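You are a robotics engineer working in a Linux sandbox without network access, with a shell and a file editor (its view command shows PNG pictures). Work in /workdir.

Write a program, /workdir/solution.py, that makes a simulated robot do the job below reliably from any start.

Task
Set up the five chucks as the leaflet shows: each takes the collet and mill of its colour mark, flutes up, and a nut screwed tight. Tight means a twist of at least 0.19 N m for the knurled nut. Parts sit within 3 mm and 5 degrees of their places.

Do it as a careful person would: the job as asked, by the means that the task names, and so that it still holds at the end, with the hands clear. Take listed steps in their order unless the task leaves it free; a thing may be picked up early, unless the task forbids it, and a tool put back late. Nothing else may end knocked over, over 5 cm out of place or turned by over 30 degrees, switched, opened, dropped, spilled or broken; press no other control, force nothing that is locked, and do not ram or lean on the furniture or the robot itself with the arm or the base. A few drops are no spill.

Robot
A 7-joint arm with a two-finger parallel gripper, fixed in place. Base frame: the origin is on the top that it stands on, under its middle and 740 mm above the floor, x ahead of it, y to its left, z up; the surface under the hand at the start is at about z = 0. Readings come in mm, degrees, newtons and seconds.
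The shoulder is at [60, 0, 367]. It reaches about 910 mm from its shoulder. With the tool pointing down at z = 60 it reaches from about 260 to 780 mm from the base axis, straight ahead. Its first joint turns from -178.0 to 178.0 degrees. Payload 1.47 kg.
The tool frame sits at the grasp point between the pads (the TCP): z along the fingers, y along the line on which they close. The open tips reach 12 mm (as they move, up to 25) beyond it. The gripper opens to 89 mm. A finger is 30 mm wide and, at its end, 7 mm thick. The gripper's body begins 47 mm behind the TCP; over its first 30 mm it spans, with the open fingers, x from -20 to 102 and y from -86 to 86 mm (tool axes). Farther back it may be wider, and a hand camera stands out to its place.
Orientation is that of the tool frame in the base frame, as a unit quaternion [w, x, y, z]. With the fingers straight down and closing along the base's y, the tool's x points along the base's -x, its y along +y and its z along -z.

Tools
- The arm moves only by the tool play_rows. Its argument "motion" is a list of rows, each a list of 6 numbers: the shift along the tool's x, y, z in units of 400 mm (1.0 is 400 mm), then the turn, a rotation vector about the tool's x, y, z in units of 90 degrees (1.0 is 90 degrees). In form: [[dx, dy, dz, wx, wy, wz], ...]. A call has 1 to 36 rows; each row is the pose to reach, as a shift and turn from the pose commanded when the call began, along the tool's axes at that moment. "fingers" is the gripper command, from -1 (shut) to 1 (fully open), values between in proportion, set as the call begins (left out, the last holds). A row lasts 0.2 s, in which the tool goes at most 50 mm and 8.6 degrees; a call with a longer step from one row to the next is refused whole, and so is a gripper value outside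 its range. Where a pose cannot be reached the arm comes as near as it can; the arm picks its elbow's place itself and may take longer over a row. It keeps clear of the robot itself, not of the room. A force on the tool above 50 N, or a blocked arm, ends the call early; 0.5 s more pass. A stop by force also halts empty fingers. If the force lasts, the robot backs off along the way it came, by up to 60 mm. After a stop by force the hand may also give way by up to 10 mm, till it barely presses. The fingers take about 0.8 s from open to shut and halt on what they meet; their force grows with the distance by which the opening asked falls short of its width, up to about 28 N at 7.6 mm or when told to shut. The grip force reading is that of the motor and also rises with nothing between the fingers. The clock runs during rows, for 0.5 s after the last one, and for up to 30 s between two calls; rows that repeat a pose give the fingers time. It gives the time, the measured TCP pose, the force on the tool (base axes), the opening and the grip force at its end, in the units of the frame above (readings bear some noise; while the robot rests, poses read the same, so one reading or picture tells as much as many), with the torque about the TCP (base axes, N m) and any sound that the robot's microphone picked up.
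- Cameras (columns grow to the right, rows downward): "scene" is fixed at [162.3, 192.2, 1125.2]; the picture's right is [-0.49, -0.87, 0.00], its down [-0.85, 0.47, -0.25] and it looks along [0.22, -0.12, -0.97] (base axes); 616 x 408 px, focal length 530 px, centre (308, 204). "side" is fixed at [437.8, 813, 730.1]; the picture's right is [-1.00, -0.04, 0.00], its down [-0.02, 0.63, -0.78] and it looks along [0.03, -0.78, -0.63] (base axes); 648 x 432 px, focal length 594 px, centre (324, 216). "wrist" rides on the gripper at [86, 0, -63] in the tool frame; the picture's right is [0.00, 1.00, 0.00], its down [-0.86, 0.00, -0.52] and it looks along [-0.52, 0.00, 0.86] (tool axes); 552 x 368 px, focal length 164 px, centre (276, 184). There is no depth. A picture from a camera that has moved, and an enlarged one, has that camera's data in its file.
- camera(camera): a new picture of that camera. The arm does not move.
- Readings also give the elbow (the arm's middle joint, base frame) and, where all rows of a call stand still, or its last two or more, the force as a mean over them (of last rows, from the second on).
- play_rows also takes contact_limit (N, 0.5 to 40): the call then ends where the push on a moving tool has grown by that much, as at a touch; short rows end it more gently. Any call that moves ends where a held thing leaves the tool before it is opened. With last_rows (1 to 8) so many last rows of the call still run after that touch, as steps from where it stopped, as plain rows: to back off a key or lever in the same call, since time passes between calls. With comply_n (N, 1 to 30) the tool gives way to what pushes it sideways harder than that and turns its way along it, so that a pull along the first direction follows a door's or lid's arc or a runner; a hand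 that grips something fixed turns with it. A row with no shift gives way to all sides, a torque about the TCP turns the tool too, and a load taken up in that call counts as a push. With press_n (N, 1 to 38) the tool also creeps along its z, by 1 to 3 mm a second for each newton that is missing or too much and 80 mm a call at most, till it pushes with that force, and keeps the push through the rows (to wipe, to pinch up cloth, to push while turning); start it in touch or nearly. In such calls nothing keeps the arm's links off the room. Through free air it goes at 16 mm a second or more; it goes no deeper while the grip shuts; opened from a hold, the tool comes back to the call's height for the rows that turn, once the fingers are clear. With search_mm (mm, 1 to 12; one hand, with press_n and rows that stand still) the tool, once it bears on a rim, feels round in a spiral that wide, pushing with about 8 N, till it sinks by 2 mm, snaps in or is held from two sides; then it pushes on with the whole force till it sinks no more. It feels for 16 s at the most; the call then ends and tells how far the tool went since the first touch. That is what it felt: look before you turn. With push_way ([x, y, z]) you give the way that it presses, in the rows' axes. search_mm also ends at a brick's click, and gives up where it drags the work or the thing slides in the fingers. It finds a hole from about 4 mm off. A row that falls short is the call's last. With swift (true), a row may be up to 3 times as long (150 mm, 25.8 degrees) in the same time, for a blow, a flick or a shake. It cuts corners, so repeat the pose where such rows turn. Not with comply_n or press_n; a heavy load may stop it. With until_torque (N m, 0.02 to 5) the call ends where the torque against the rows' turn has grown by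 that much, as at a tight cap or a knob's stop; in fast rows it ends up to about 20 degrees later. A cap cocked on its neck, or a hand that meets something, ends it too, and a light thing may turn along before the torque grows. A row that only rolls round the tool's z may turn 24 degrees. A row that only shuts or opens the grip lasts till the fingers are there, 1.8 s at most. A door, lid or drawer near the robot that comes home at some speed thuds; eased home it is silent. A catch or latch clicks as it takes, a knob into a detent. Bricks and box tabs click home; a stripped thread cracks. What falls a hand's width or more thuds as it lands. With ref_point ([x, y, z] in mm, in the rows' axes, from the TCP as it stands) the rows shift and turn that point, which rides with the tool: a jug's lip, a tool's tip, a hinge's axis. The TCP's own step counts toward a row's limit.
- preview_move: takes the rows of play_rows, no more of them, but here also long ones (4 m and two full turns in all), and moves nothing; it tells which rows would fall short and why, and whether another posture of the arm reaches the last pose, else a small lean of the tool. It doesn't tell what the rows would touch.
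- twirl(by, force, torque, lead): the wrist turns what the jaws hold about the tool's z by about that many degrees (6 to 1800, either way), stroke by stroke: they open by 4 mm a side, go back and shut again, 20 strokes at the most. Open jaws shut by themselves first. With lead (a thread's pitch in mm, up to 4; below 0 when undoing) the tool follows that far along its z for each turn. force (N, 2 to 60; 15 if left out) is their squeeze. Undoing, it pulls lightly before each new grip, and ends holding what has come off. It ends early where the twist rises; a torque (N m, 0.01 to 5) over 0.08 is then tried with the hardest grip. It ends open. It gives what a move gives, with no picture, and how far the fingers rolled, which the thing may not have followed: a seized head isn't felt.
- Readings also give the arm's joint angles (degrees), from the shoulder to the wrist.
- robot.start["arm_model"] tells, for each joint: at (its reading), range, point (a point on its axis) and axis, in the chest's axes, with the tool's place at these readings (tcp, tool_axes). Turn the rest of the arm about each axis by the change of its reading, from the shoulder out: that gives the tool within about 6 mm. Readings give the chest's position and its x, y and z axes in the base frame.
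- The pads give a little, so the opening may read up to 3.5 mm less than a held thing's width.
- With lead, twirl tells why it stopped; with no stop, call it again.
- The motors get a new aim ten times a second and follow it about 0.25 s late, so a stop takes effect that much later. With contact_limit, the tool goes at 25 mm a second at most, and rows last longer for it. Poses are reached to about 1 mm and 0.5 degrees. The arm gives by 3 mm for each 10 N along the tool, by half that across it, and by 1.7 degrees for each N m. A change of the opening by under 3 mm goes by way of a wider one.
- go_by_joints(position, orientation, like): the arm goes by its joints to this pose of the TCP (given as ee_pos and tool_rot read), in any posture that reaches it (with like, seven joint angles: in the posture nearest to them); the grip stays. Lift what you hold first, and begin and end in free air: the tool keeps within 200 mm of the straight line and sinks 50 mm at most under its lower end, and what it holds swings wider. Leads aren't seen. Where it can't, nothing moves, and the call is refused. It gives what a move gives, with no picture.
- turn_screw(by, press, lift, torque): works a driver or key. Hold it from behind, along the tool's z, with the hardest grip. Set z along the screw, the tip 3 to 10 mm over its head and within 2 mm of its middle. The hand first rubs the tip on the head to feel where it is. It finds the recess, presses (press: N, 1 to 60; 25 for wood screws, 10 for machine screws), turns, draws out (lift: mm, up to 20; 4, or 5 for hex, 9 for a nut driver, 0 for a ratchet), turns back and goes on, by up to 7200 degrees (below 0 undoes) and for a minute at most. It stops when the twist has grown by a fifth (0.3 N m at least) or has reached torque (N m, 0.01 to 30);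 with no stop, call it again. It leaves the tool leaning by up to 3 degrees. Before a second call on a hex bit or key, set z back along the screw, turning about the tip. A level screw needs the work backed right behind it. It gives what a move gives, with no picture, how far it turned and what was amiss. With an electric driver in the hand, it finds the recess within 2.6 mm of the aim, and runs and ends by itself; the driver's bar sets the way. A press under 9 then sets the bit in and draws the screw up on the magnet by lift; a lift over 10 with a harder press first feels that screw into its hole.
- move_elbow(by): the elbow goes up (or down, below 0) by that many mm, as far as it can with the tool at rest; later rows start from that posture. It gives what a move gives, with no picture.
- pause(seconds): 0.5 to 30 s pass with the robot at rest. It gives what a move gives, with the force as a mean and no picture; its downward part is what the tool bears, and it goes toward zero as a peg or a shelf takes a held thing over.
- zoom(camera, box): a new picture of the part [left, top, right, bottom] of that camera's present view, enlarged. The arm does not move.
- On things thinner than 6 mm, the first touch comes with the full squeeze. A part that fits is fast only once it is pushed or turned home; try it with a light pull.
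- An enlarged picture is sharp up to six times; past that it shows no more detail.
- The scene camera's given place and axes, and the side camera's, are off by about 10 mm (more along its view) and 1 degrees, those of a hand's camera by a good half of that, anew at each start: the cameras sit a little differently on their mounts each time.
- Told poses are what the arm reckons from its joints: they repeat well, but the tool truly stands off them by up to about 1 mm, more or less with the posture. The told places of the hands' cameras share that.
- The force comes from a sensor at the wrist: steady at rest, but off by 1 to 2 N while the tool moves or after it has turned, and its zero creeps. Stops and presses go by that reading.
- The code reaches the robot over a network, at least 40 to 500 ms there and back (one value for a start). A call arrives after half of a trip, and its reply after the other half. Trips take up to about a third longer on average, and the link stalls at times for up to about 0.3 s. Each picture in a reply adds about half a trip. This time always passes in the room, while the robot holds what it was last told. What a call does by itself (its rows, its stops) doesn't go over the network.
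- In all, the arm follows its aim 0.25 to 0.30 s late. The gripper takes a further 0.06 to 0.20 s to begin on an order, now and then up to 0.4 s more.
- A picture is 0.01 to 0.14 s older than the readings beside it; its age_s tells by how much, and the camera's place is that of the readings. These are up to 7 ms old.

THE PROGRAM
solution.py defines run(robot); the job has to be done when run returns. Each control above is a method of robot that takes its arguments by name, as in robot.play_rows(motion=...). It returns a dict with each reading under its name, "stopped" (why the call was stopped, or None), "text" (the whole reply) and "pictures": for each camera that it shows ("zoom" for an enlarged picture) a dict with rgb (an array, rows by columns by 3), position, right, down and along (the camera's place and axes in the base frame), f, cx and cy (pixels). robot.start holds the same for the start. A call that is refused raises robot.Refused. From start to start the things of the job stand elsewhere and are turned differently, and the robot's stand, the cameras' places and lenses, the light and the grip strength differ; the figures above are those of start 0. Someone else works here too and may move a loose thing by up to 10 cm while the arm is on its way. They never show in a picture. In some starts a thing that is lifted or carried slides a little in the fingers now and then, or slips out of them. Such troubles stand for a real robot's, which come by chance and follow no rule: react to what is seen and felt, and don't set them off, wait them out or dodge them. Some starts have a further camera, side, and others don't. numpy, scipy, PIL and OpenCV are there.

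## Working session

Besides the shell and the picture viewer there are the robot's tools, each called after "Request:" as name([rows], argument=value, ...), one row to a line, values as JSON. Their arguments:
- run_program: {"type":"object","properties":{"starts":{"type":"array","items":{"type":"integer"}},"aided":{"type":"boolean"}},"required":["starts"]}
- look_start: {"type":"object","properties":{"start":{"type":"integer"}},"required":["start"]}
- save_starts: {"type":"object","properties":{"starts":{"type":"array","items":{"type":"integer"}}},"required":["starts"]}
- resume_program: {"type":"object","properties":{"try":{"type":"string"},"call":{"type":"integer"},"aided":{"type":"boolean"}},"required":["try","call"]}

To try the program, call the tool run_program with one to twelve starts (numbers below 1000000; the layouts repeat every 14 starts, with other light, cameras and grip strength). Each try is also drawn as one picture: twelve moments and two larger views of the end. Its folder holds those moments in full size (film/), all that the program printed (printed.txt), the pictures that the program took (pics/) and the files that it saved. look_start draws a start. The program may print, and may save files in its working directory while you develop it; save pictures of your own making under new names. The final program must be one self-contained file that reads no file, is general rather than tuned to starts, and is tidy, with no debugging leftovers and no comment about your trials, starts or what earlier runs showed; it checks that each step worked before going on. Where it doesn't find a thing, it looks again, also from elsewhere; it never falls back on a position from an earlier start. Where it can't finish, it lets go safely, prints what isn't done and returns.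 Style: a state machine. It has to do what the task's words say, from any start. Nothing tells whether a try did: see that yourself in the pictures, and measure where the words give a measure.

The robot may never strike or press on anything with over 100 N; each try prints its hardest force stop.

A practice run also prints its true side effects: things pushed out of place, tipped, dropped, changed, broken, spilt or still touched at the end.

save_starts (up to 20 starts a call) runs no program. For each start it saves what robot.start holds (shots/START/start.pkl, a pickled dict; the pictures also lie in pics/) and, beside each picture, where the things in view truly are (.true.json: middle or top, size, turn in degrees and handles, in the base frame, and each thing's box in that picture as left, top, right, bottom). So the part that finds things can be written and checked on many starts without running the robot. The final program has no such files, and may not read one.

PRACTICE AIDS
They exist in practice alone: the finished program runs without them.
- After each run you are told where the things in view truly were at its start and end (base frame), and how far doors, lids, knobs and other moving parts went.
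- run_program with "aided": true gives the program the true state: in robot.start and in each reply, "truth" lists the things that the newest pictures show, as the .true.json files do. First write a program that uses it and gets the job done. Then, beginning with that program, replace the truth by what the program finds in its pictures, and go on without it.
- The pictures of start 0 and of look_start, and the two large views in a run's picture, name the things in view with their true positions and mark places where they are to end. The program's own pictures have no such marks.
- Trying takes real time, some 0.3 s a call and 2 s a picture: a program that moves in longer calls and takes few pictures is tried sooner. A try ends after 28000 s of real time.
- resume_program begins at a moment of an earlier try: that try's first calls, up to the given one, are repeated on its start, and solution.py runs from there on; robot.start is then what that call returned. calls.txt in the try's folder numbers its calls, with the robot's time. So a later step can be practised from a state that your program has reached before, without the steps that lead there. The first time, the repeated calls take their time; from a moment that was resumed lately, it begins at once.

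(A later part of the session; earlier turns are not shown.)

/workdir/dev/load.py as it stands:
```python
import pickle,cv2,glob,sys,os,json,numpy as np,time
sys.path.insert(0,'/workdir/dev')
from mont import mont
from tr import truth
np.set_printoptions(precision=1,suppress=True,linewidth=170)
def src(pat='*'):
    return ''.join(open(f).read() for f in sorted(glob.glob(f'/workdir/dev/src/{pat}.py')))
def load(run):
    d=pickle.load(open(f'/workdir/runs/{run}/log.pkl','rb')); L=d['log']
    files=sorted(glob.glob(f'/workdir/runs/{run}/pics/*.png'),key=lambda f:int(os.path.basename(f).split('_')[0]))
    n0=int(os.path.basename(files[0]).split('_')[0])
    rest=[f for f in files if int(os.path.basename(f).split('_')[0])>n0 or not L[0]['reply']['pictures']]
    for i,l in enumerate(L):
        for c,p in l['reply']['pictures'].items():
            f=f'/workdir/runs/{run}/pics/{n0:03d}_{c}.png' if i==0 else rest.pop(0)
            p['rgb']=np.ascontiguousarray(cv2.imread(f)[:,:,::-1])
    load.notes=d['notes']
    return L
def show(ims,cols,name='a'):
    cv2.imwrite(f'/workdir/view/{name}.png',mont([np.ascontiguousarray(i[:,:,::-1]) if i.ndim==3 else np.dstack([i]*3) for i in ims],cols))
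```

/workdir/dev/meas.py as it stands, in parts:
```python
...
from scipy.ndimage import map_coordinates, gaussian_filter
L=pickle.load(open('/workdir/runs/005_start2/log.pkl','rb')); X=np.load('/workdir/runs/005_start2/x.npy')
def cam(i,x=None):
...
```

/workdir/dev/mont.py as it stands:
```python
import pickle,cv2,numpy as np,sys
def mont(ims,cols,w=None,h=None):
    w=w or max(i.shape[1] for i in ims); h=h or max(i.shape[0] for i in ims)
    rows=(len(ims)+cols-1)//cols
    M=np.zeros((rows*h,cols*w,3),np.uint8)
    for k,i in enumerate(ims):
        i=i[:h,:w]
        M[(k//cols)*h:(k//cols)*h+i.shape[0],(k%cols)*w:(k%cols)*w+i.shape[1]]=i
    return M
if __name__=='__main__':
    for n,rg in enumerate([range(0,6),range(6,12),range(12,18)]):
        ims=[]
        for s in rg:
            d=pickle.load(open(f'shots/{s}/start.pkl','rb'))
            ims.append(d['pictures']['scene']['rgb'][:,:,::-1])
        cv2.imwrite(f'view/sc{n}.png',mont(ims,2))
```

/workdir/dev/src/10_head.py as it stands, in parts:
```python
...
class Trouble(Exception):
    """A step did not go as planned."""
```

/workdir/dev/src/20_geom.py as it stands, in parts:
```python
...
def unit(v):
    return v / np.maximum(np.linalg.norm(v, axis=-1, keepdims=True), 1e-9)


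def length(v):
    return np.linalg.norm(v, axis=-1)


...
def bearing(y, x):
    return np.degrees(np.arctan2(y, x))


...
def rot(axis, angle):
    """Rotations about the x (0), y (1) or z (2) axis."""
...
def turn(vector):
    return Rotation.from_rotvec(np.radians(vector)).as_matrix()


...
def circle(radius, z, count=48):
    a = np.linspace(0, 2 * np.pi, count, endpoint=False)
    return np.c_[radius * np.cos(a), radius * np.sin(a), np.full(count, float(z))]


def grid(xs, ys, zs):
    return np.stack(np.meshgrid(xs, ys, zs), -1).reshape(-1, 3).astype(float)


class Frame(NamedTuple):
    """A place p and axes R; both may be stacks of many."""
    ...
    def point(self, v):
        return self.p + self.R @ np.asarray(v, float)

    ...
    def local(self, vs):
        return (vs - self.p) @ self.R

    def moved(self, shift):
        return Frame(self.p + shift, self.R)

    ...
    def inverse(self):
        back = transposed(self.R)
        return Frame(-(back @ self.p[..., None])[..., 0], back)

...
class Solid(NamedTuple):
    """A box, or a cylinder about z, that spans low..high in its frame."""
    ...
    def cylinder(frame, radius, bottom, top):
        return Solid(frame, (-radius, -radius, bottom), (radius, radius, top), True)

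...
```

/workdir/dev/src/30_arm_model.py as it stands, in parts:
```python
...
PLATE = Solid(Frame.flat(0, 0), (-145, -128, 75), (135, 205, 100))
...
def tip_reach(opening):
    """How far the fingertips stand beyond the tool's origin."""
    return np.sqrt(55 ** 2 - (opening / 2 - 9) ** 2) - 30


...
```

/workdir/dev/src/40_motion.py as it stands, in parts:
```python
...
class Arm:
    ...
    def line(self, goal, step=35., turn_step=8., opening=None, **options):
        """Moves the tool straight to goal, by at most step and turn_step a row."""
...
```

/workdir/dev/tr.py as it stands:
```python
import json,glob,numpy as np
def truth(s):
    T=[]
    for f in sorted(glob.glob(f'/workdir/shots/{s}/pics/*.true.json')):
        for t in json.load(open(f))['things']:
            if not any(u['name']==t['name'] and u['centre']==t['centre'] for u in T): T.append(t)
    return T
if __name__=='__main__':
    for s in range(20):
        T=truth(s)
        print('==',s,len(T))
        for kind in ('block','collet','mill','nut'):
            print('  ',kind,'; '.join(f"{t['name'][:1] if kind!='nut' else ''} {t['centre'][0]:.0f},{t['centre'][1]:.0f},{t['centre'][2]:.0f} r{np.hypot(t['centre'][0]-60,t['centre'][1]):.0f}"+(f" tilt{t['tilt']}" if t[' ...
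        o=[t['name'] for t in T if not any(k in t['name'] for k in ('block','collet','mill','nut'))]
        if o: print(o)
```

View /workdir/view/a.png

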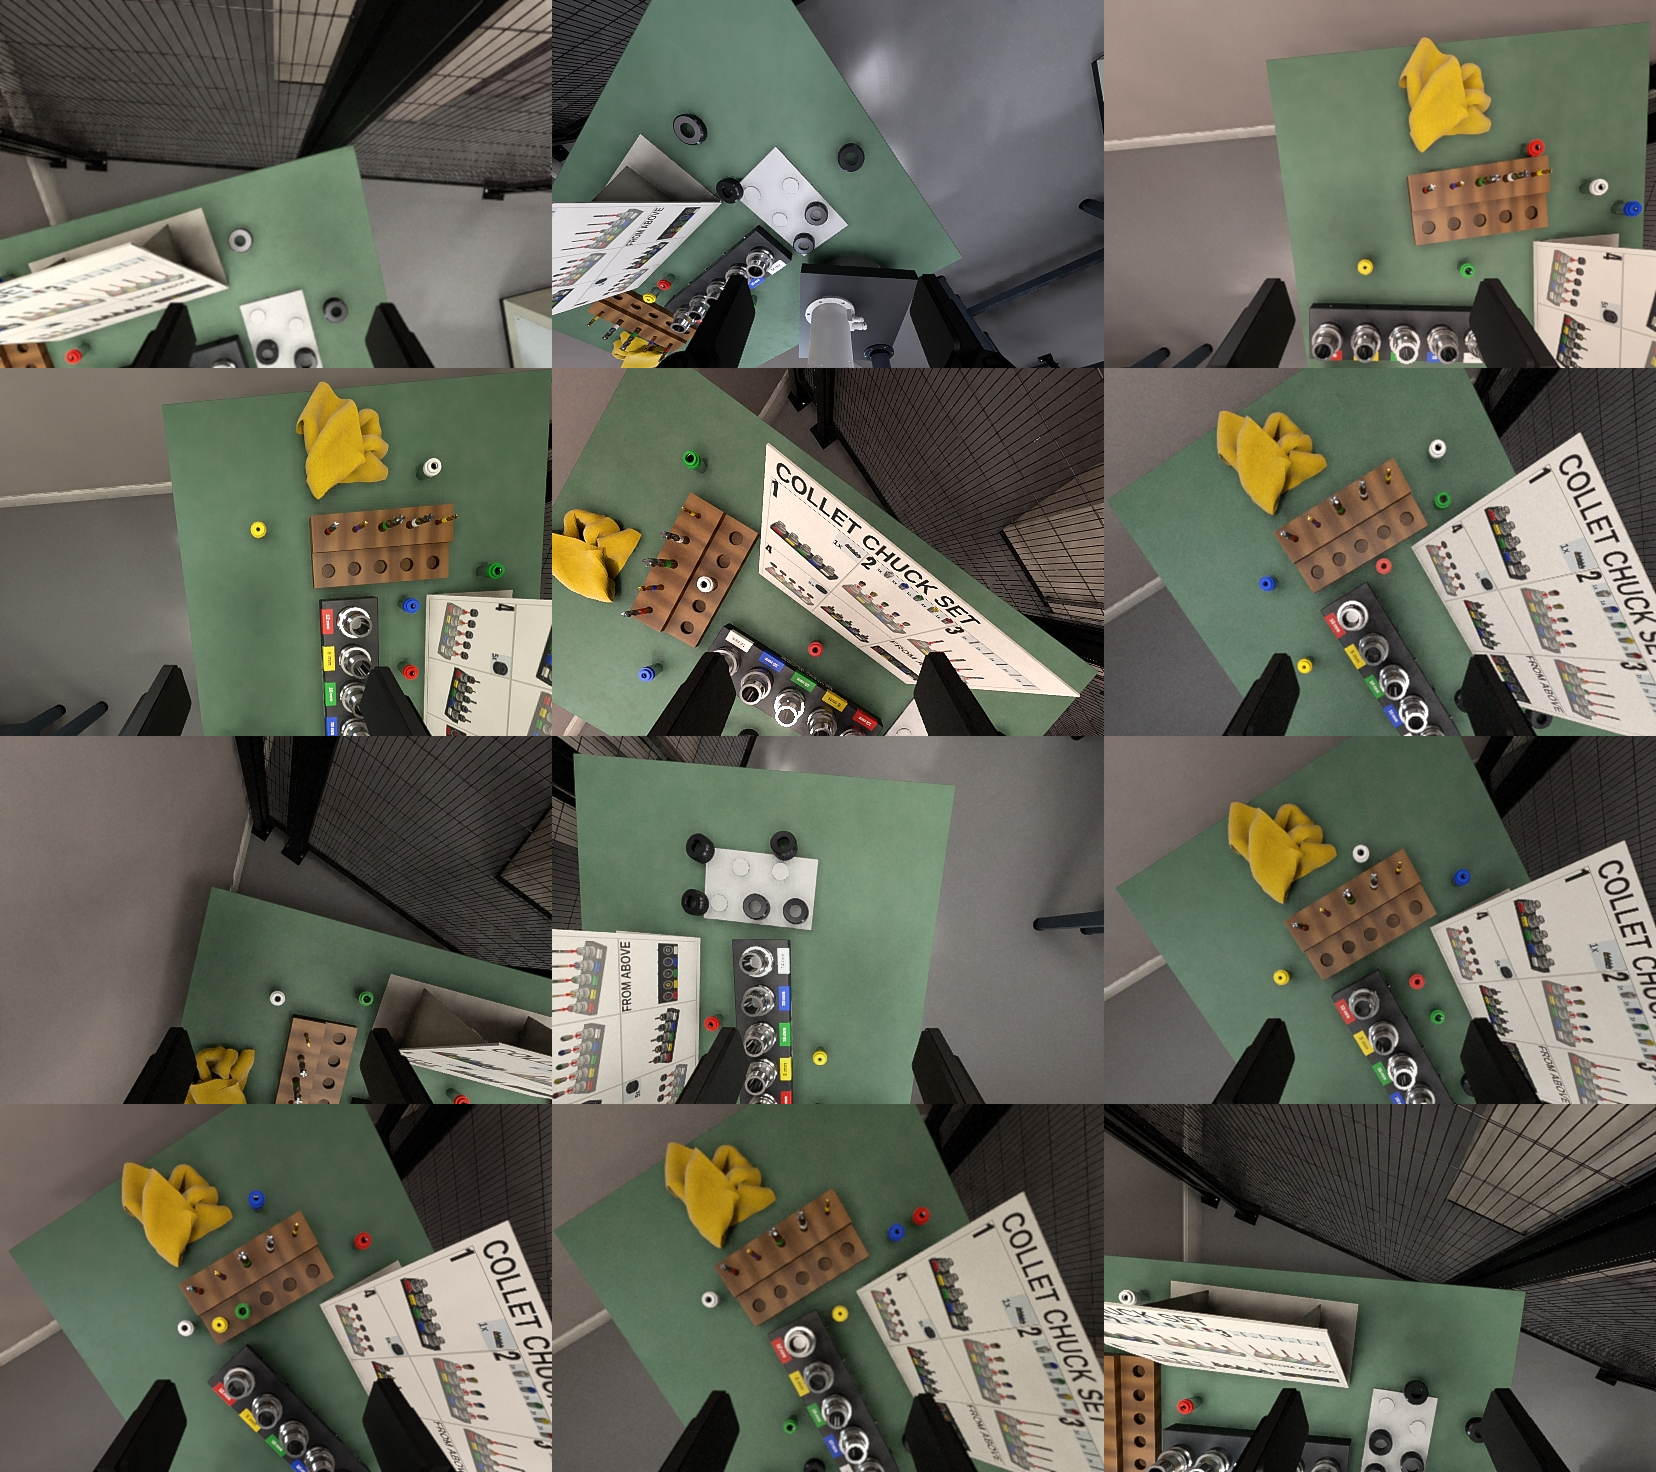

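```bash
cd /workdir && python3 - <<'E'
import sys; sys.path.insert(0,'dev')
from load import *
def ray(c,u,v): return c['along']+(u-c['cx'])/c['f']*c['right']+(v-c['cy'])/c['f']*c['down']
def onz(c,u,v,z): d=ray(c,u,v); return c['position']+d*(z-c['position'][2])/d[2]
def pic(s,k):
    L=load(f'008_start{s}'); return [l['reply']['pictures']['zoom'] for l in L if l['name']=='zoom'][3*k]
c=pic(8,4); print('L8 bench corner',onz(c,213,888-736,0),'wall foot',onz(c,238,888-736,-740),onz(c,250,845-736,-740),'fence foot',onz(c,310,850-736,-740),onz(c,520,975-736,-740))
print('base corner',onz(c,393,975-736,3))
c=pic(4,2); print('L4 bench',onz(c,163,405-368,0),'wall',onz(c,0,513-368,-740),onz(c,168,497-368,-740))
print([t for t in truth(8) if t['name']=='leaflet'])
c=pic(8,2); print('front corner',onz(c,701-552,938-736,3),'tray',[onz(c,u-552,v-736,8) for u,v in((818,859),(811,930),(705,919))])
c=pic(13,0); print('L13',onz(c,1347-1104,1386-1104,3),onz(c,1358-1104,1305-1104,3),onz(c,1172-1104,1281-1104,3),onz(c,1332-1104,1327-1104,265),onz(c,1318-1104,1307-1104,3))
# colour stats
from base import proj
S={}
for s in (0,1,2,3,4,5,6,8,9,10,12,13):
    L=load(f'008_start{s}'); T=truth(s); mats=[]
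    for l in L:
        if l['name']!='zoom': continue
        c=l['reply']['pictures']['zoom']; h=cv2.cvtColor(cv2.GaussianBlur(c['rgb'],(0,0),1),cv2.COLOR_RGB2HSV); m=cv2.inRange(h,(48,38,40),(85,150,255))>0
        if m.sum()>3000: mats.append(np.median(c['rgb'][m],0))
    mats=np.array(mats); print(s,mats.min(0),mats.max(0),(100*mats[:,[0,2]]/mats[:,1:2]).min(0),(100*mats[:,[0,2]]/mats[:,1:2]).max(0))
E
```

```text
L8 bench corner [673.8 308.7   0. ] wall foot [ 832.2  426.  -740. ] [1064.9  417.7 -740. ] fence foot [1123.6  100.6 -740. ] [  783.8 -1236.7  -740. ]
base corner [ 593.6 -129.7    3. ]
L4 bench [603.2 760.    0. ] wall [-221.9 1730.  -740. ] [ 433.7 1076.1 -740. ]
[{'name': 'leaflet', 'centre': [500.0, -330.0, 133.0], 'size': [420.0, 193.0, 265.0], 'yaw': -90.0, 'tilt': 0, 'foot_top_z': [0.0, 265.0], 'box': [196, 43, 374, 157]}]
front corner [ 391.7 -536.7    3. ] tray [array([ 145.3, -724.6,    8. ]), array([ 148.4, -575.3,    8. ]), array([ 381. , -578.8,    8. ])]
L13 [ 170.  -372.8    3. ] [ 158.5 -560.4    3. ] [ 570.8 -577.5    3. ] [ 156.3 -529.5  265. ] [ 247.  -548.3    3. ]
0 [ 97. 117.  93.] [121. 147. 119.] [81.2 78.8] [83.2 81.3]
1 [76. 96. 83.] [105. 132. 117.] [78.3 85.7] [80.2 88.7]
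2 [75. 96. 78.] [ 93. 118.  97.] [76.6 80.8] [78.9 82.5]
3 [105. 121.  98.] [128. 148. 120.] [86.1 79.4] [87.7 81.7]
4 [79. 97. 73.] [ 99. 122.  95.] [80. 75.] [81.6 77.9]
5 [82. 96. 75.] [126. 146. 119.] [85.2 78.1] [87.1 81.5]
6 [75. 93. 75.] [ 95. 116.  96.] [79.8 80.6] [81.9 82.8]
8 [75. 91. 72.] [118. 143. 116.] [80.4 78.4] [82.8 82.2]
9 [71. 88. 71.] [ 94. 116.  95.] [79.1 78. ] [81.8 81.9]
10 [59. 73. 57.] [ 87. 108.  87.] [80.4 77.9] [82.4 80.7]
12 [66. 81. 62.] [ 91. 112.  88.] [79.8 75.3] [81.7 78.6]
13 [77.  96.5 76. ] [113. 139. 112.] [79.8 78.8] [82.  82.4]
```

```bash
cd /workdir && python3 - <<'E'
import sys; sys.path.insert(0,'dev')
from load import *
N=np.zeros((100,360)); C=np.zeros((100,360,3))
ims=[l['reply']['pictures']['zoom']['rgb'] for s in (0,1,2,3,4,5,6,8,9,10,12,13) for l in load(f'008_start{s}') if l['name']=='zoom']
ims+=[l['pic']['rgb'] for r in ('005_start2','006_start7') for l in pickle.load(open(f'runs/{r}/log.pkl','rb')) if l['cam']=='wrist']
for im in ims:
    f=cv2.GaussianBlur(im.astype(np.float32),(0,0),.6); R,G,B=np.moveaxis(f,2,0)
    m=(G>40)&(R<.92*G)&(B<.95*G)&(R>.65*G)&(B>.65*G)
    if m.sum()<3000: continue
    f=f*(np.array([88,110,90])/np.median(f[m],0)).astype(np.float32)
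    h=cv2.cvtColor(f,cv2.COLOR_RGB2HSV); flat=(cv2.morphologyEx(f,cv2.MORPH_GRADIENT,np.ones((3,3))).max(2)<25)&(h[...,2]>45)
    i=(np.clip(h[...,1][flat]*100,0,99)).astype(int); j=((h[...,0][flat]+40)%360).astype(int)%360
    np.add.at(N,(i,j),1); np.add.at(C,(i,j),f[flat])
I=(C/np.maximum(N,1)[...,None]).clip(0,255); D=np.dstack([(np.log10(N+1)*60).clip(0,255)]*3)
I=cv2.resize(np.r_[I,D].astype(np.uint8),None,fx=4,fy=4,interpolation=0)
for h in range(-40,320,20): cv2.putText(I,str(h),((h+40)*4,398),0,.4,(255,0,255)); I[::4,(h+40)*4]=(255,0,255)
I[::40,::6]=(255,0,255)
show([I],1)
E
```

```text
(no output)
```

View /workdir/view/a.png

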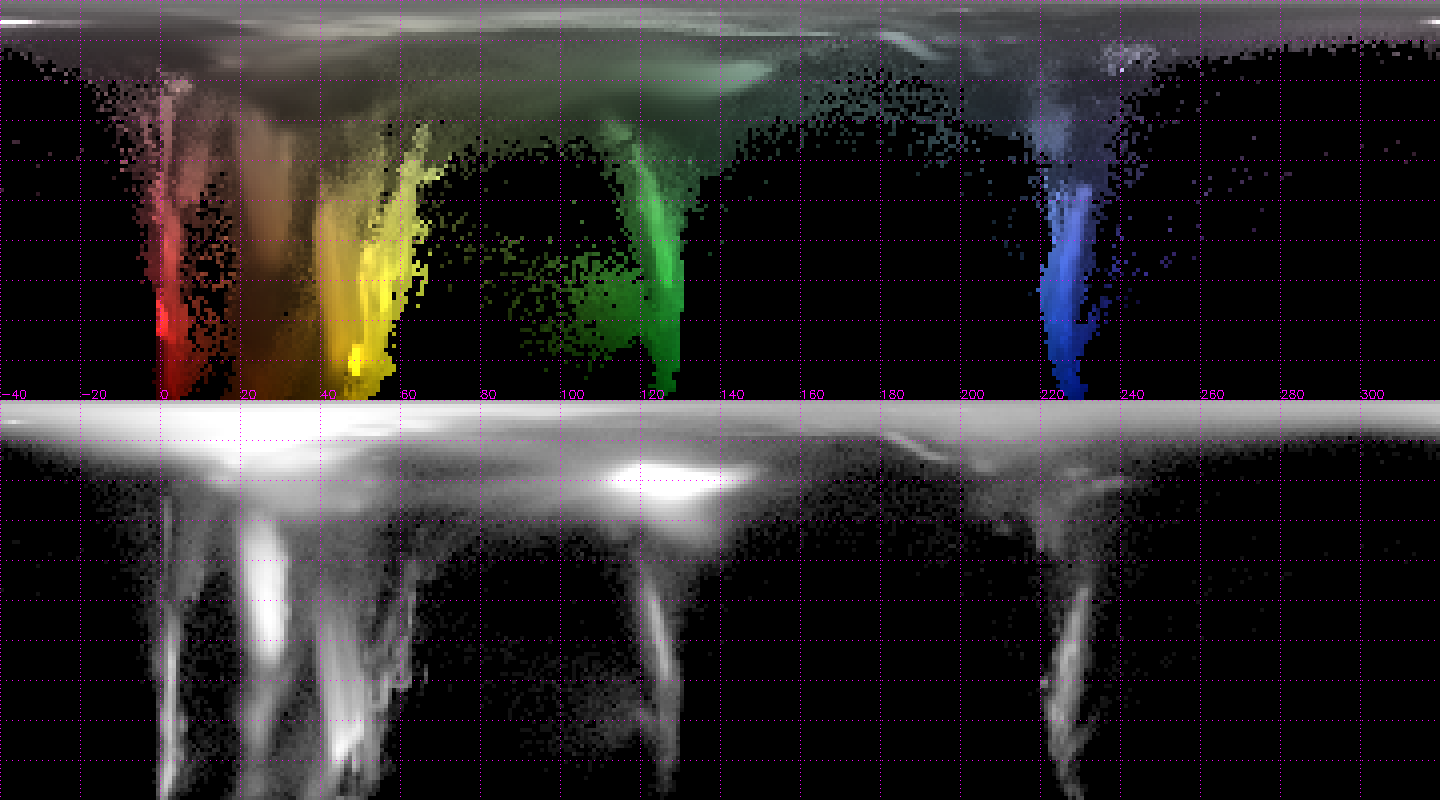

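```bash
cd /workdir/dev/src && cat > 50_vision.py <<'E'
# ------------------------------------------------------------------ vision

WRIST_CAMERA = Frame(np.array([86., 0., -63.4]), rot(1, -31.15) @ rot(2, 90))
MAT_COLOUR = np.array([88, 110, 90], np.float32)
SHADES = {  # hue, saturation and value, in a picture balanced on the mat
    "red": ((-15, 13), (.35, 1), (35, 999)),
    "yellow": ((38, 70), (.35, 1), (50, 999)),
    "green": ((98, 136), (.39, 1), (35, 999)),
    "blue": ((210, 245), (.38, 1), (35, 999)),
    "white": ((-180, 180), (0, .15), (128, 999)),
    "wood": ((15, 36), (.25, 1), (25, 999)),
    "mat": ((95, 158), (.12, .37), (35, 999)),
    "dark": ((-180, 180), (0, 1), (0, 50)),
    "grey": ((-180, 180), (0, .12), (0, 128)),
}


def mat_pixels(rgb):
    r, g, b = np.moveaxis(rgb + 1, -1, 0)
    green = 2 * g / (r + b)
    return (g > 40) & (green > 1.12) & (green < 1.45) & (g > 1.04 * np.maximum(r, b))


class Mount:
    """How the wrist camera truly sits, as a correction to its told pose."""

    def __init__(self):
        self.error = np.zeros(6)
        self.offsets = []

    def compare(self, told, tool):
        self.offsets.append(told.p - tool.point(WRIST_CAMERA.p))

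    def nominal(self, told):
        return told.moved(-np.mean(self.offsets, 0))

    def true(self, told, error=None):
        error = self.error if error is None else error
        return self.nominal(told) @ Frame(error[:3], turn(error[3:]))


class View:
    """A picture, balanced on the mat's colour, with the camera that took it."""

    def __init__(self, picture, mount=None, opening=None, gain=1.):
        u, _, vt = np.linalg.svd(np.c_[picture["right"], picture["down"], picture["along"]])
        self.told = Frame(np.array(picture["position"], float), u @ vt)
        self.focal, self.centre = picture["f"], np.array([picture["cx"], picture["cy"]]) - .5
        self.mount, self.opening, self.masks = mount, opening, {}
        rgb = cv2.GaussianBlur(np.asarray(picture["rgb"], np.float32), (0, 0), .7)
        mat = rgb[mat_pixels(rgb)]
        self.gain = MAT_COLOUR / np.median(mat, 0) if mat.size > .12 * rgb.size else gain
        self.rgb = rgb * self.gain

    @property
    def camera(self):
        return self.mount.true(self.told) if self.mount else self.told

    @property
    def tool(self):
        return self.mount.nominal(self.told) @ WRIST_CAMERA.inverse()

    def project(self, points, camera=None):
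        v = (camera or self.camera).local(points)
        return self.centre + self.focal * v[..., :2] / np.maximum(v[..., 2:], 1e-3)

    def on_level(self, pixels, z):
        """Where the rays through these pixels meet the height z."""
        camera, slope = self.camera, (pixels - self.centre) / self.focal
        rays = slope @ camera.R[:, :2].T + camera.z
        return camera.p + rays * (z - camera.p[2]) / np.minimum(rays[..., 2:], -1e-3)

    @cached_property
    def hsv(self):
        return np.moveaxis(cv2.cvtColor(self.rgb, cv2.COLOR_RGB2HSV), -1, 0)

    def mask(self, shades):
        """1 where the picture has one of the shades, which are named in one string."""
        if shades not in self.masks:
            hue, saturation, value = self.hsv
            mask = np.zeros(hue.shape, np.float32)
            for (h0, h1), (s0, s1), (v0, v1) in (SHADES[name] for name in shades.split()):
                mask[((hue - h0) % 360 <= h1 - h0) & (saturation >= s0) & (saturation <= s1)
                     & (value >= v0) & (value <= v1)] = 1
            self.masks[shades] = mask
        return self.masks[shades]

    @cached_property
    def past_hand(self):
        """1 where the hand does not fill the picture."""
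        free = np.ones(self.rgb.shape[:2], np.uint8)
        if self.opening is not None:
            half, tip = self.opening / 2, tip_reach(self.opening)
            pieces = [grid((-24, 24), (-56, 56), (-44, -75))]
            for side in (np.ones(2), -np.ones(2)):
                root = grid((-17, 17), side * (half, half + 17), (tip - 11, tip - 40))
                pieces += [grid((-16, 16), side * (half - .5, half + 8.5), (tip + 1.5, tip - 40)), root,
                           np.r_[root[1::2], grid((-20, 20), side * (10, 66 + half / 2), (-48, -75))]]
            for piece in pieces:
                corners = np.clip(self.project(self.tool.points(piece)), -2e4, 2e4)
                cv2.fillConvexPoly(free, cv2.convexHull(corners.astype(np.int32)), 0)
        return free.astype(np.float32)

    def sees(self, points, screens=()):
        """1 for points within the picture that neither the hand nor a screen hides."""
        seen = sample(self.past_hand, self.project(points))
        for screen in screens:
            seen = seen * ~hides(screen, self.camera.p, points)
        return seen

    def shows(self, shades, points):
        return sample(self.mask(shades), self.project(points))


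def sample(image, pixels):
    """The image's values at the pixels, which may lie between its own; 0 outside it."""
    flat = np.clip(pixels.reshape(-1, 2), -9, 9999).astype(np.float32)
    sheet = np.pad(flat, ((0, -len(flat) % 1024), (0, 0))).reshape(-1, 1024, 2)
    values = cv2.remap(image, sheet, None, cv2.INTER_LINEAR).reshape((-1,) + image.shape[2:])
    return values[:len(flat)].reshape(pixels.shape[:-1] + image.shape[2:])


def hides(solid, eye, points):
    """Whether the box round a solid lies between the eye and the points."""
    start = solid.frame.local(eye)
    ray = solid.frame.local(points) - start + 1e-9
    enter, leave = 0., 1.
    for k in range(3):
        a, b = (solid.low[k] - start[k]) / ray[..., k], (solid.high[k] - start[k]) / ray[..., k]
        enter, leave = np.maximum(enter, np.minimum(a, b)), np.minimum(leave, np.maximum(a, b))
    return enter < leave


def vote(views, shades, points, screens=()):
    """For each point, the share of the views of it in which it has one of the shades."""
    seen = np.array([view.sees(points, screens) for view in views])
    shown = np.array([view.shows(shades, points) for view in views])
    return (seen * shown).sum(0) / (seen.sum(0) + .2)


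def flat_frames(poses):
    return Frame(np.c_[poses[:, :2], np.zeros(len(poses))], rot(2, poses[:, 2]))


def match(views, pattern, frames, screens=()):
    """How well a pattern, a list of shades, points and weight, fits at each frame."""
    return sum(weight * vote(views, shades, frames.points(points), screens).mean(-1)
               for shades, points, weight in pattern)


def search(score, poses, steps, keep=30, rounds=7):
    """Narrows poses (x, y, yaw) down to the best frame; gives it with its score."""
    moves = grid(*[(-1, 0, 1)] * 3) * steps
    for k in range(rounds):
        scores = np.concatenate([score(flat_frames(poses[i:i + 2000])) for i in range(0, len(poses), 2000)])
        best = poses[np.argsort(-scores)[:keep]]
        poses = np.unique((best[:, None] + moves * .55 ** (k + 1)).reshape(-1, 3).round(3), axis=0)
    return Frame.flat(*best[0]), scores.max()


def blobs(view, shades, z, least, most):
    """The middles, at height z, of the patches of these shades whose area is in range."""
    mask = (view.mask(shades) * view.past_hand).astype(np.uint8)
    _, _, stats, middles = cv2.connectedComponentsWithStats(mask)
    places = view.on_level(middles[1:], z)
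    areas = stats[1:, cv2.CC_STAT_AREA] * (view.camera.local(places)[:, 2] / view.focal) ** 2
    return places[(areas > least) & (areas < most)]


class Edge(NamedTuple):
    """Points along a thing's edge, points just inside them, and the inside's shade.

    The shade may also be "lighter", "darker" or "any".
    """
    points: np.ndarray
    along: np.ndarray
    inside: np.ndarray
    shade: str


def trace(view, frame, edge, reach, screens):
    """Finds an edge in a view within reach mm: gives pixels, normals and which hold."""
    points = frame.points(edge.points)
    pixels = view.project(points)
    normals = unit(view.project(frame.points(edge.points + .2 * edge.along)) - pixels)[:, ::-1] * [1, -1]
    inward = view.project(frame.points(edge.inside)) - pixels
    normals *= np.where((normals * inward).sum(1) > 0, -1, 1)[:, None]
    scale = view.focal / max(view.camera.local(points.mean(0))[2], 40)
    span = np.ceil(max(reach * scale, 2)) + 3
    offsets = np.arange(-span, span + .1, .5)
    probes = pixels[:, None] + offsets[:, None] * normals[:, None]
    rgb = sample(view.rgb, probes)
    if edge.shade in SHADES:
        level = sample(view.mask(edge.shade), probes)
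    else:
        level = np.log(rgb.max(-1) + 12) * (-1 if edge.shade == "darker" else 1)
    step = level[:, :-10] - level[:, 10:]
    step = np.clip(np.abs(step) if edge.shade == "any" else step, 0, 1)
    slope = length(rgb[:, 7:-3] - rgb[:, 3:-7])
    free = sample(view.past_hand, probes) > .99
    strength = slope * step * (free[:, :-10] & free[:, 10:])
    rows = np.arange(len(pixels))
    best = np.clip((strength * (1 - .4 * np.abs(offsets[5:-5]) / span)).argmax(1), 1, strength.shape[1] - 2)
    before, peak, after = (slope[rows, best + k] for k in (-1, 0, 1))
    shift = offsets[best + 5] + .5 * np.clip(.5 * (after - before) / np.maximum(2 * peak - before - after, 1e-3), -1, 1)
    seen = view.sees(points, screens) > .99
    return pixels + shift[:, None] * normals, normals, seen, seen & (strength[rows, best] > .6), scale


def align(start, spread, sightings, reaches, screens=()):
    """Adjusts parameters, from start and within about spread, until edges fit.

    sightings(parameters) lists view, camera, frame and a maker of edges. Gives the
    parameters and the share of the edge points in sight that fit.
    """
    values = np.array(start, float)
    for reach in reaches:
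        traced = [[(edge.points, *trace(view, frame, edge, reach, screens)) for edge in edges()]
                  for view, _, frame, edges in sightings(values)]

        def misses(trial):
            return np.concatenate([((view.project(frame.points(points), camera) - pixels) * normals).sum(1)[found]
                                   for (view, camera, frame, _), lines in zip(sightings(trial), traced)
                                   for points, pixels, normals, _, found, _ in lines])

        lines = sum(traced, [])
        scale = np.mean([line[-1] for line in lines])
        soft = max(.7, reach * scale / 4)

        def residuals(trial):
            miss = misses(trial) / soft
            return np.r_[np.sign(miss) * np.sqrt(np.log1p(miss ** 2)), (trial - start) / spread]

        values = least_squares(residuals, values, x_scale=spread, max_nfev=12, method="trf").x
    in_sight = sum(line[3].sum() for line in lines)
    least = .25 * max(sum(len(line[0]) for line in lines) for lines in traced)
    return values, (np.abs(misses(values)) < max(1., .35 * scale)).sum() / max(in_sight, least)


E
cat > 60_bench.py <<'E'
# ---------------------------------------------------------------- fixtures

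COLOURS = ("red", "yellow", "green", "blue", "white")
CHUCK_X, CHUCK_Y, LABEL_Z = 82. * np.arange(-2, 3), -2., 35.
PANEL = Frame(np.array([0., -97., 3.]), rot(0, -26))


def rim(half_x, half_y, z):
    """Points round a rectangle."""
    xs, ys = (np.linspace(-h, h, int(h / 25) + 3)[1:-1] for h in (half_x, half_y))
    return np.r_[grid(xs, (-half_y, half_y), [z]), grid((-half_x, half_x), ys, [z])]


def slab_pattern(shade, half_x, half_y, z):
    return [(shade, np.r_[rim(half_x - 4, half_y - 4, z), rim(half_x - 25, half_y - 25, z)], 1),
            (shade, rim(half_x + 5, half_y + 5, z), -.5)]


RACK_PATTERN = slab_pattern("wood", 143, 75, 20)
TRAY_PATTERN = slab_pattern("white", 115, 75, 8)
LEAFLET_PATTERN = [
    ("white", PANEL.points(grid((-206, -150, -50, 50, 150, 206), [0], (6, 30, 130, 240, 286))), 1),
    ("white", PANEL.points(grid((-215, 215), [0], (10, 70, 140, 210, 280))), -.4),
    ("white", PANEL.points(grid((-190, -70, 70, 190), [0], (-9, 298))), -.4),
    ("mat", rim(205, 90, 3), -.6)]


def leaflet_solids(frame):
    return [Solid(frame @ PANEL, (-211, -1, 0), (211, 6, 294)), Solid(frame, (-211, -97, 0), (211, 97, 6)),
            Solid(frame, (-135, -40, 0), (135, 90, 120)), Solid(frame, (-135, 0, 0), (135, 60, 220))]


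def block_solids(frame):
    solids = [Solid(frame, (-210, -60, 0), (210, 60, LABEL_Z - .5))]
    for x in CHUCK_X:
        chuck = frame @ Frame.flat(x, CHUCK_Y)
        solids += [Solid.cylinder(chuck, 32, 35, 60), Solid.cylinder(chuck, 22, 60, 92)]
    return solids


def label_points(x):
    return grid(x + np.array([-23, -10, 10, 23]), (-42.5, -57), [LABEL_Z])


def label_edges():
    back = grid(np.linspace(-22, 22, 6), [-39], [LABEL_Z])
    sides = grid((-27, 27), np.linspace(-43, -55, 3), [LABEL_Z])
    points, along = np.r_[back, sides], np.repeat(np.eye(3)[:2], 6, 0)
    shifts = np.repeat(grid(CHUCK_X, [0], [0]), len(points), 0)
    return [Edge(np.tile(points, (5, 1)) + shifts, np.tile(along, (5, 1)), shifts + [0, -50, LABEL_Z], "lighter")]


def mat_outline(views):
    """The convex outline of as much of the mat as the views show."""
    xs, ys = np.arange(-800, 1400, 10), np.arange(-1300, 1300, 10)
    points = grid(xs, ys, [0]).reshape(len(ys), len(xs), 3)
    mat = np.zeros(points.shape[:2], np.uint8)
    for view in views:
        seen = sample(mat_pixels(view.rgb).astype(np.float32), view.project(points)) > .5
        mat |= cv2.morphologyEx(seen.astype(np.uint8), cv2.MORPH_OPEN, np.ones((7, 7), np.uint8))
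    if not mat.any():
        raise Trouble("the bench is not in sight")
    return cv2.convexHull(points[mat > 0][:, :2].astype(np.float32))


def find_top(views):
    middle, size, yaw = cv2.minAreaRect(mat_outline(views))
    return Solid(Frame.flat(*middle, yaw), (-size[0] / 2, -size[1] / 2, -100), (size[0] / 2, size[1] / 2, 0))


def spots(top, pitch, z=0.):
    """A sheet of points that covers the bench."""
    xs, ys = (np.arange(top.low[k], top.high[k], pitch) for k in (0, 1))
    return top.frame.points(grid(xs, ys, [z])).reshape(len(ys), len(xs), 3)


def find_fixture(views, top, pattern, screens, turns=180):
    poses = np.array([(x, y, yaw) for x, y, _ in spots(top, 45).reshape(-1, 3) for yaw in range(0, turns, 15)])
    frame, score = search(lambda frames: match(views, pattern, frames, screens), poses, (45, 45, 15))
    return frame, score


def find_block(views, screens):
    """The block's frame and the colours of its labels in order, or None."""
    def labels(frames):
        return np.array([[vote(views, colour, frames.points(label_points(x)[::3]), screens).mean(-1)
                          for colour in COLOURS] for x in CHUCK_X])

    def score(frames):
        body = [("dark grey", grid(CHUCK_X[1:] - 41, (-50, 45), [LABEL_Z]), .5),
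                ("mat", grid(CHUCK_X, (-30, 40), [LABEL_Z]), -.5)]
        return labels(frames).max(0).mean(0) + match(views, body, frames, screens)

    seeds = np.concatenate([blobs(view, colour, LABEL_Z, 350, 3500) for view in views for colour in COLOURS[:4]])
    seeds = seeds[np.unique((seeds / 30).round(), axis=0, return_index=True)[1]]
    poses = np.array([[*(seed - rot(2, yaw) @ [x, -50, 0])[:2], yaw]
                      for seed in seeds for x in CHUCK_X for yaw in range(0, 360, 10)])
    frame, s = search(score, poses, (12, 12, 8), rounds=5)
    shares = labels(frame)
    return frame, [COLOURS[k] for k in shares.argmax(1)], s, shares.max(1)
E
cd /workdir && cat > dev/t1.py <<'E'
from load import *
exec(src())
def views(run,which=(0,1)):
    L=load(run); m=Mount(); V=[]; k=0
    for l in L:
        r=l['reply']
        if 'ee_pos' in r: tool=Frame(np.array(r['ee_pos']),Rotation.from_quat(np.roll(r['tool_rot'],-1)).as_matrix()); o=r['opening']
        if l['name']=='zoom':
            if k%3 in which and l is not L[-1]:
                v=View(r['pictures']['zoom'],m,o,V[-1].gain if V else 1.); m.compare(v.told,tool); V.append(v)
            k+=1
    return V,m
def draw(v,solids,im=None,col=(255,0,255)):
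    im=v.rgb.clip(0,255).astype(np.uint8) if im is None else im
    for s in solids:
        if s.round:
            for z in (s.low[2],s.high[2]): cv2.polylines(im,[np.int32(v.project(s.frame.points(circle(s.high[0],z)))*16)],True,col,1,cv2.LINE_AA,4)
        else:
            P=grid(*zip(s.low,s.high)); u=np.int32(np.clip(v.project(s.frame.points(P)),-5e3,5e3)*16)
            for i in range(8):
                for j in range(i):
                    if (P[i]!=P[j]).sum()==1: cv2.line(im,tuple(u[i]),tuple(u[j]),col,1,cv2.LINE_AA,4)
    return im
if __name__=='__main__':
  ims=[]
  for s in map(int,sys.argv[1:]):
    V,m=views(f'008_start{s}'); t=[time.time()]
    top=find_top(V); lf,s1=find_fixture(V[::2],top,LEAFLET_PATTERN,[],360); t.append(time.time()); scr=[leaflet_solids(lf)[0],PLATE]
    rk,s2=find_fixture(V[::2],top,RACK_PATTERN,scr); tr,s3=find_fixture(V,top,TRAY_PATTERN,scr); t.append(time.time())
    b,order,s4,sh=find_block(V,scr); t.append(time.time())
    yaw=lambda f: round(bearing(f.R[1,0],f.R[0,0]))
    print(s,'leaf',lf.p[:2],yaw(lf),'%.2f rack %.2f tray %.2f block %.2f'%(s1,s2,s3,s4),b.p[:2]-truth(s)[0]['centre'][:2],yaw(b)-truth(s)[0]['yaw'],''.join(o[0] for o in order),sh,np.diff(t))
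    for v in (V[2],V[6],V[8]):
        im=draw(v,leaflet_solids(lf)+block_solids(b)[:1]+[Solid(rk,(-143,-75,0),(143,75,22)),Solid(tr,(-115,-75,0),(115,75,8)),PLATE]); im[v.past_hand==0,2]+=90; ims.append(im)
  show(ims,3)
E
cd dev && python3 t1.py 0 5 8
```

```text
0 leaf [ 546.8 -186.1] -134 0.45 rack 0.81 tray 0.69 block 1.11 [-10.   -2.8] 0.0 rygbw [1.  0.6 0.5 0.5 0.6] [0.8 1.5 1.9]
5 leaf [ 545.9 -166.2] -138 0.49 rack 0.75 tray 0.77 block 1.41 [0.  1.4] 1.0 rygbw [1.  1.  0.9 1.  1. ] [0.9 2.  2.6]
8 leaf [ 494.1 -325. ] -90 0.57 rack 0.65 tray 0.67 block 1.33 [-4.1 -0.7] -1.0 rygbw [0.8 0.9 0.9 0.8 0.8] [0.9 1.8 2.6]
```

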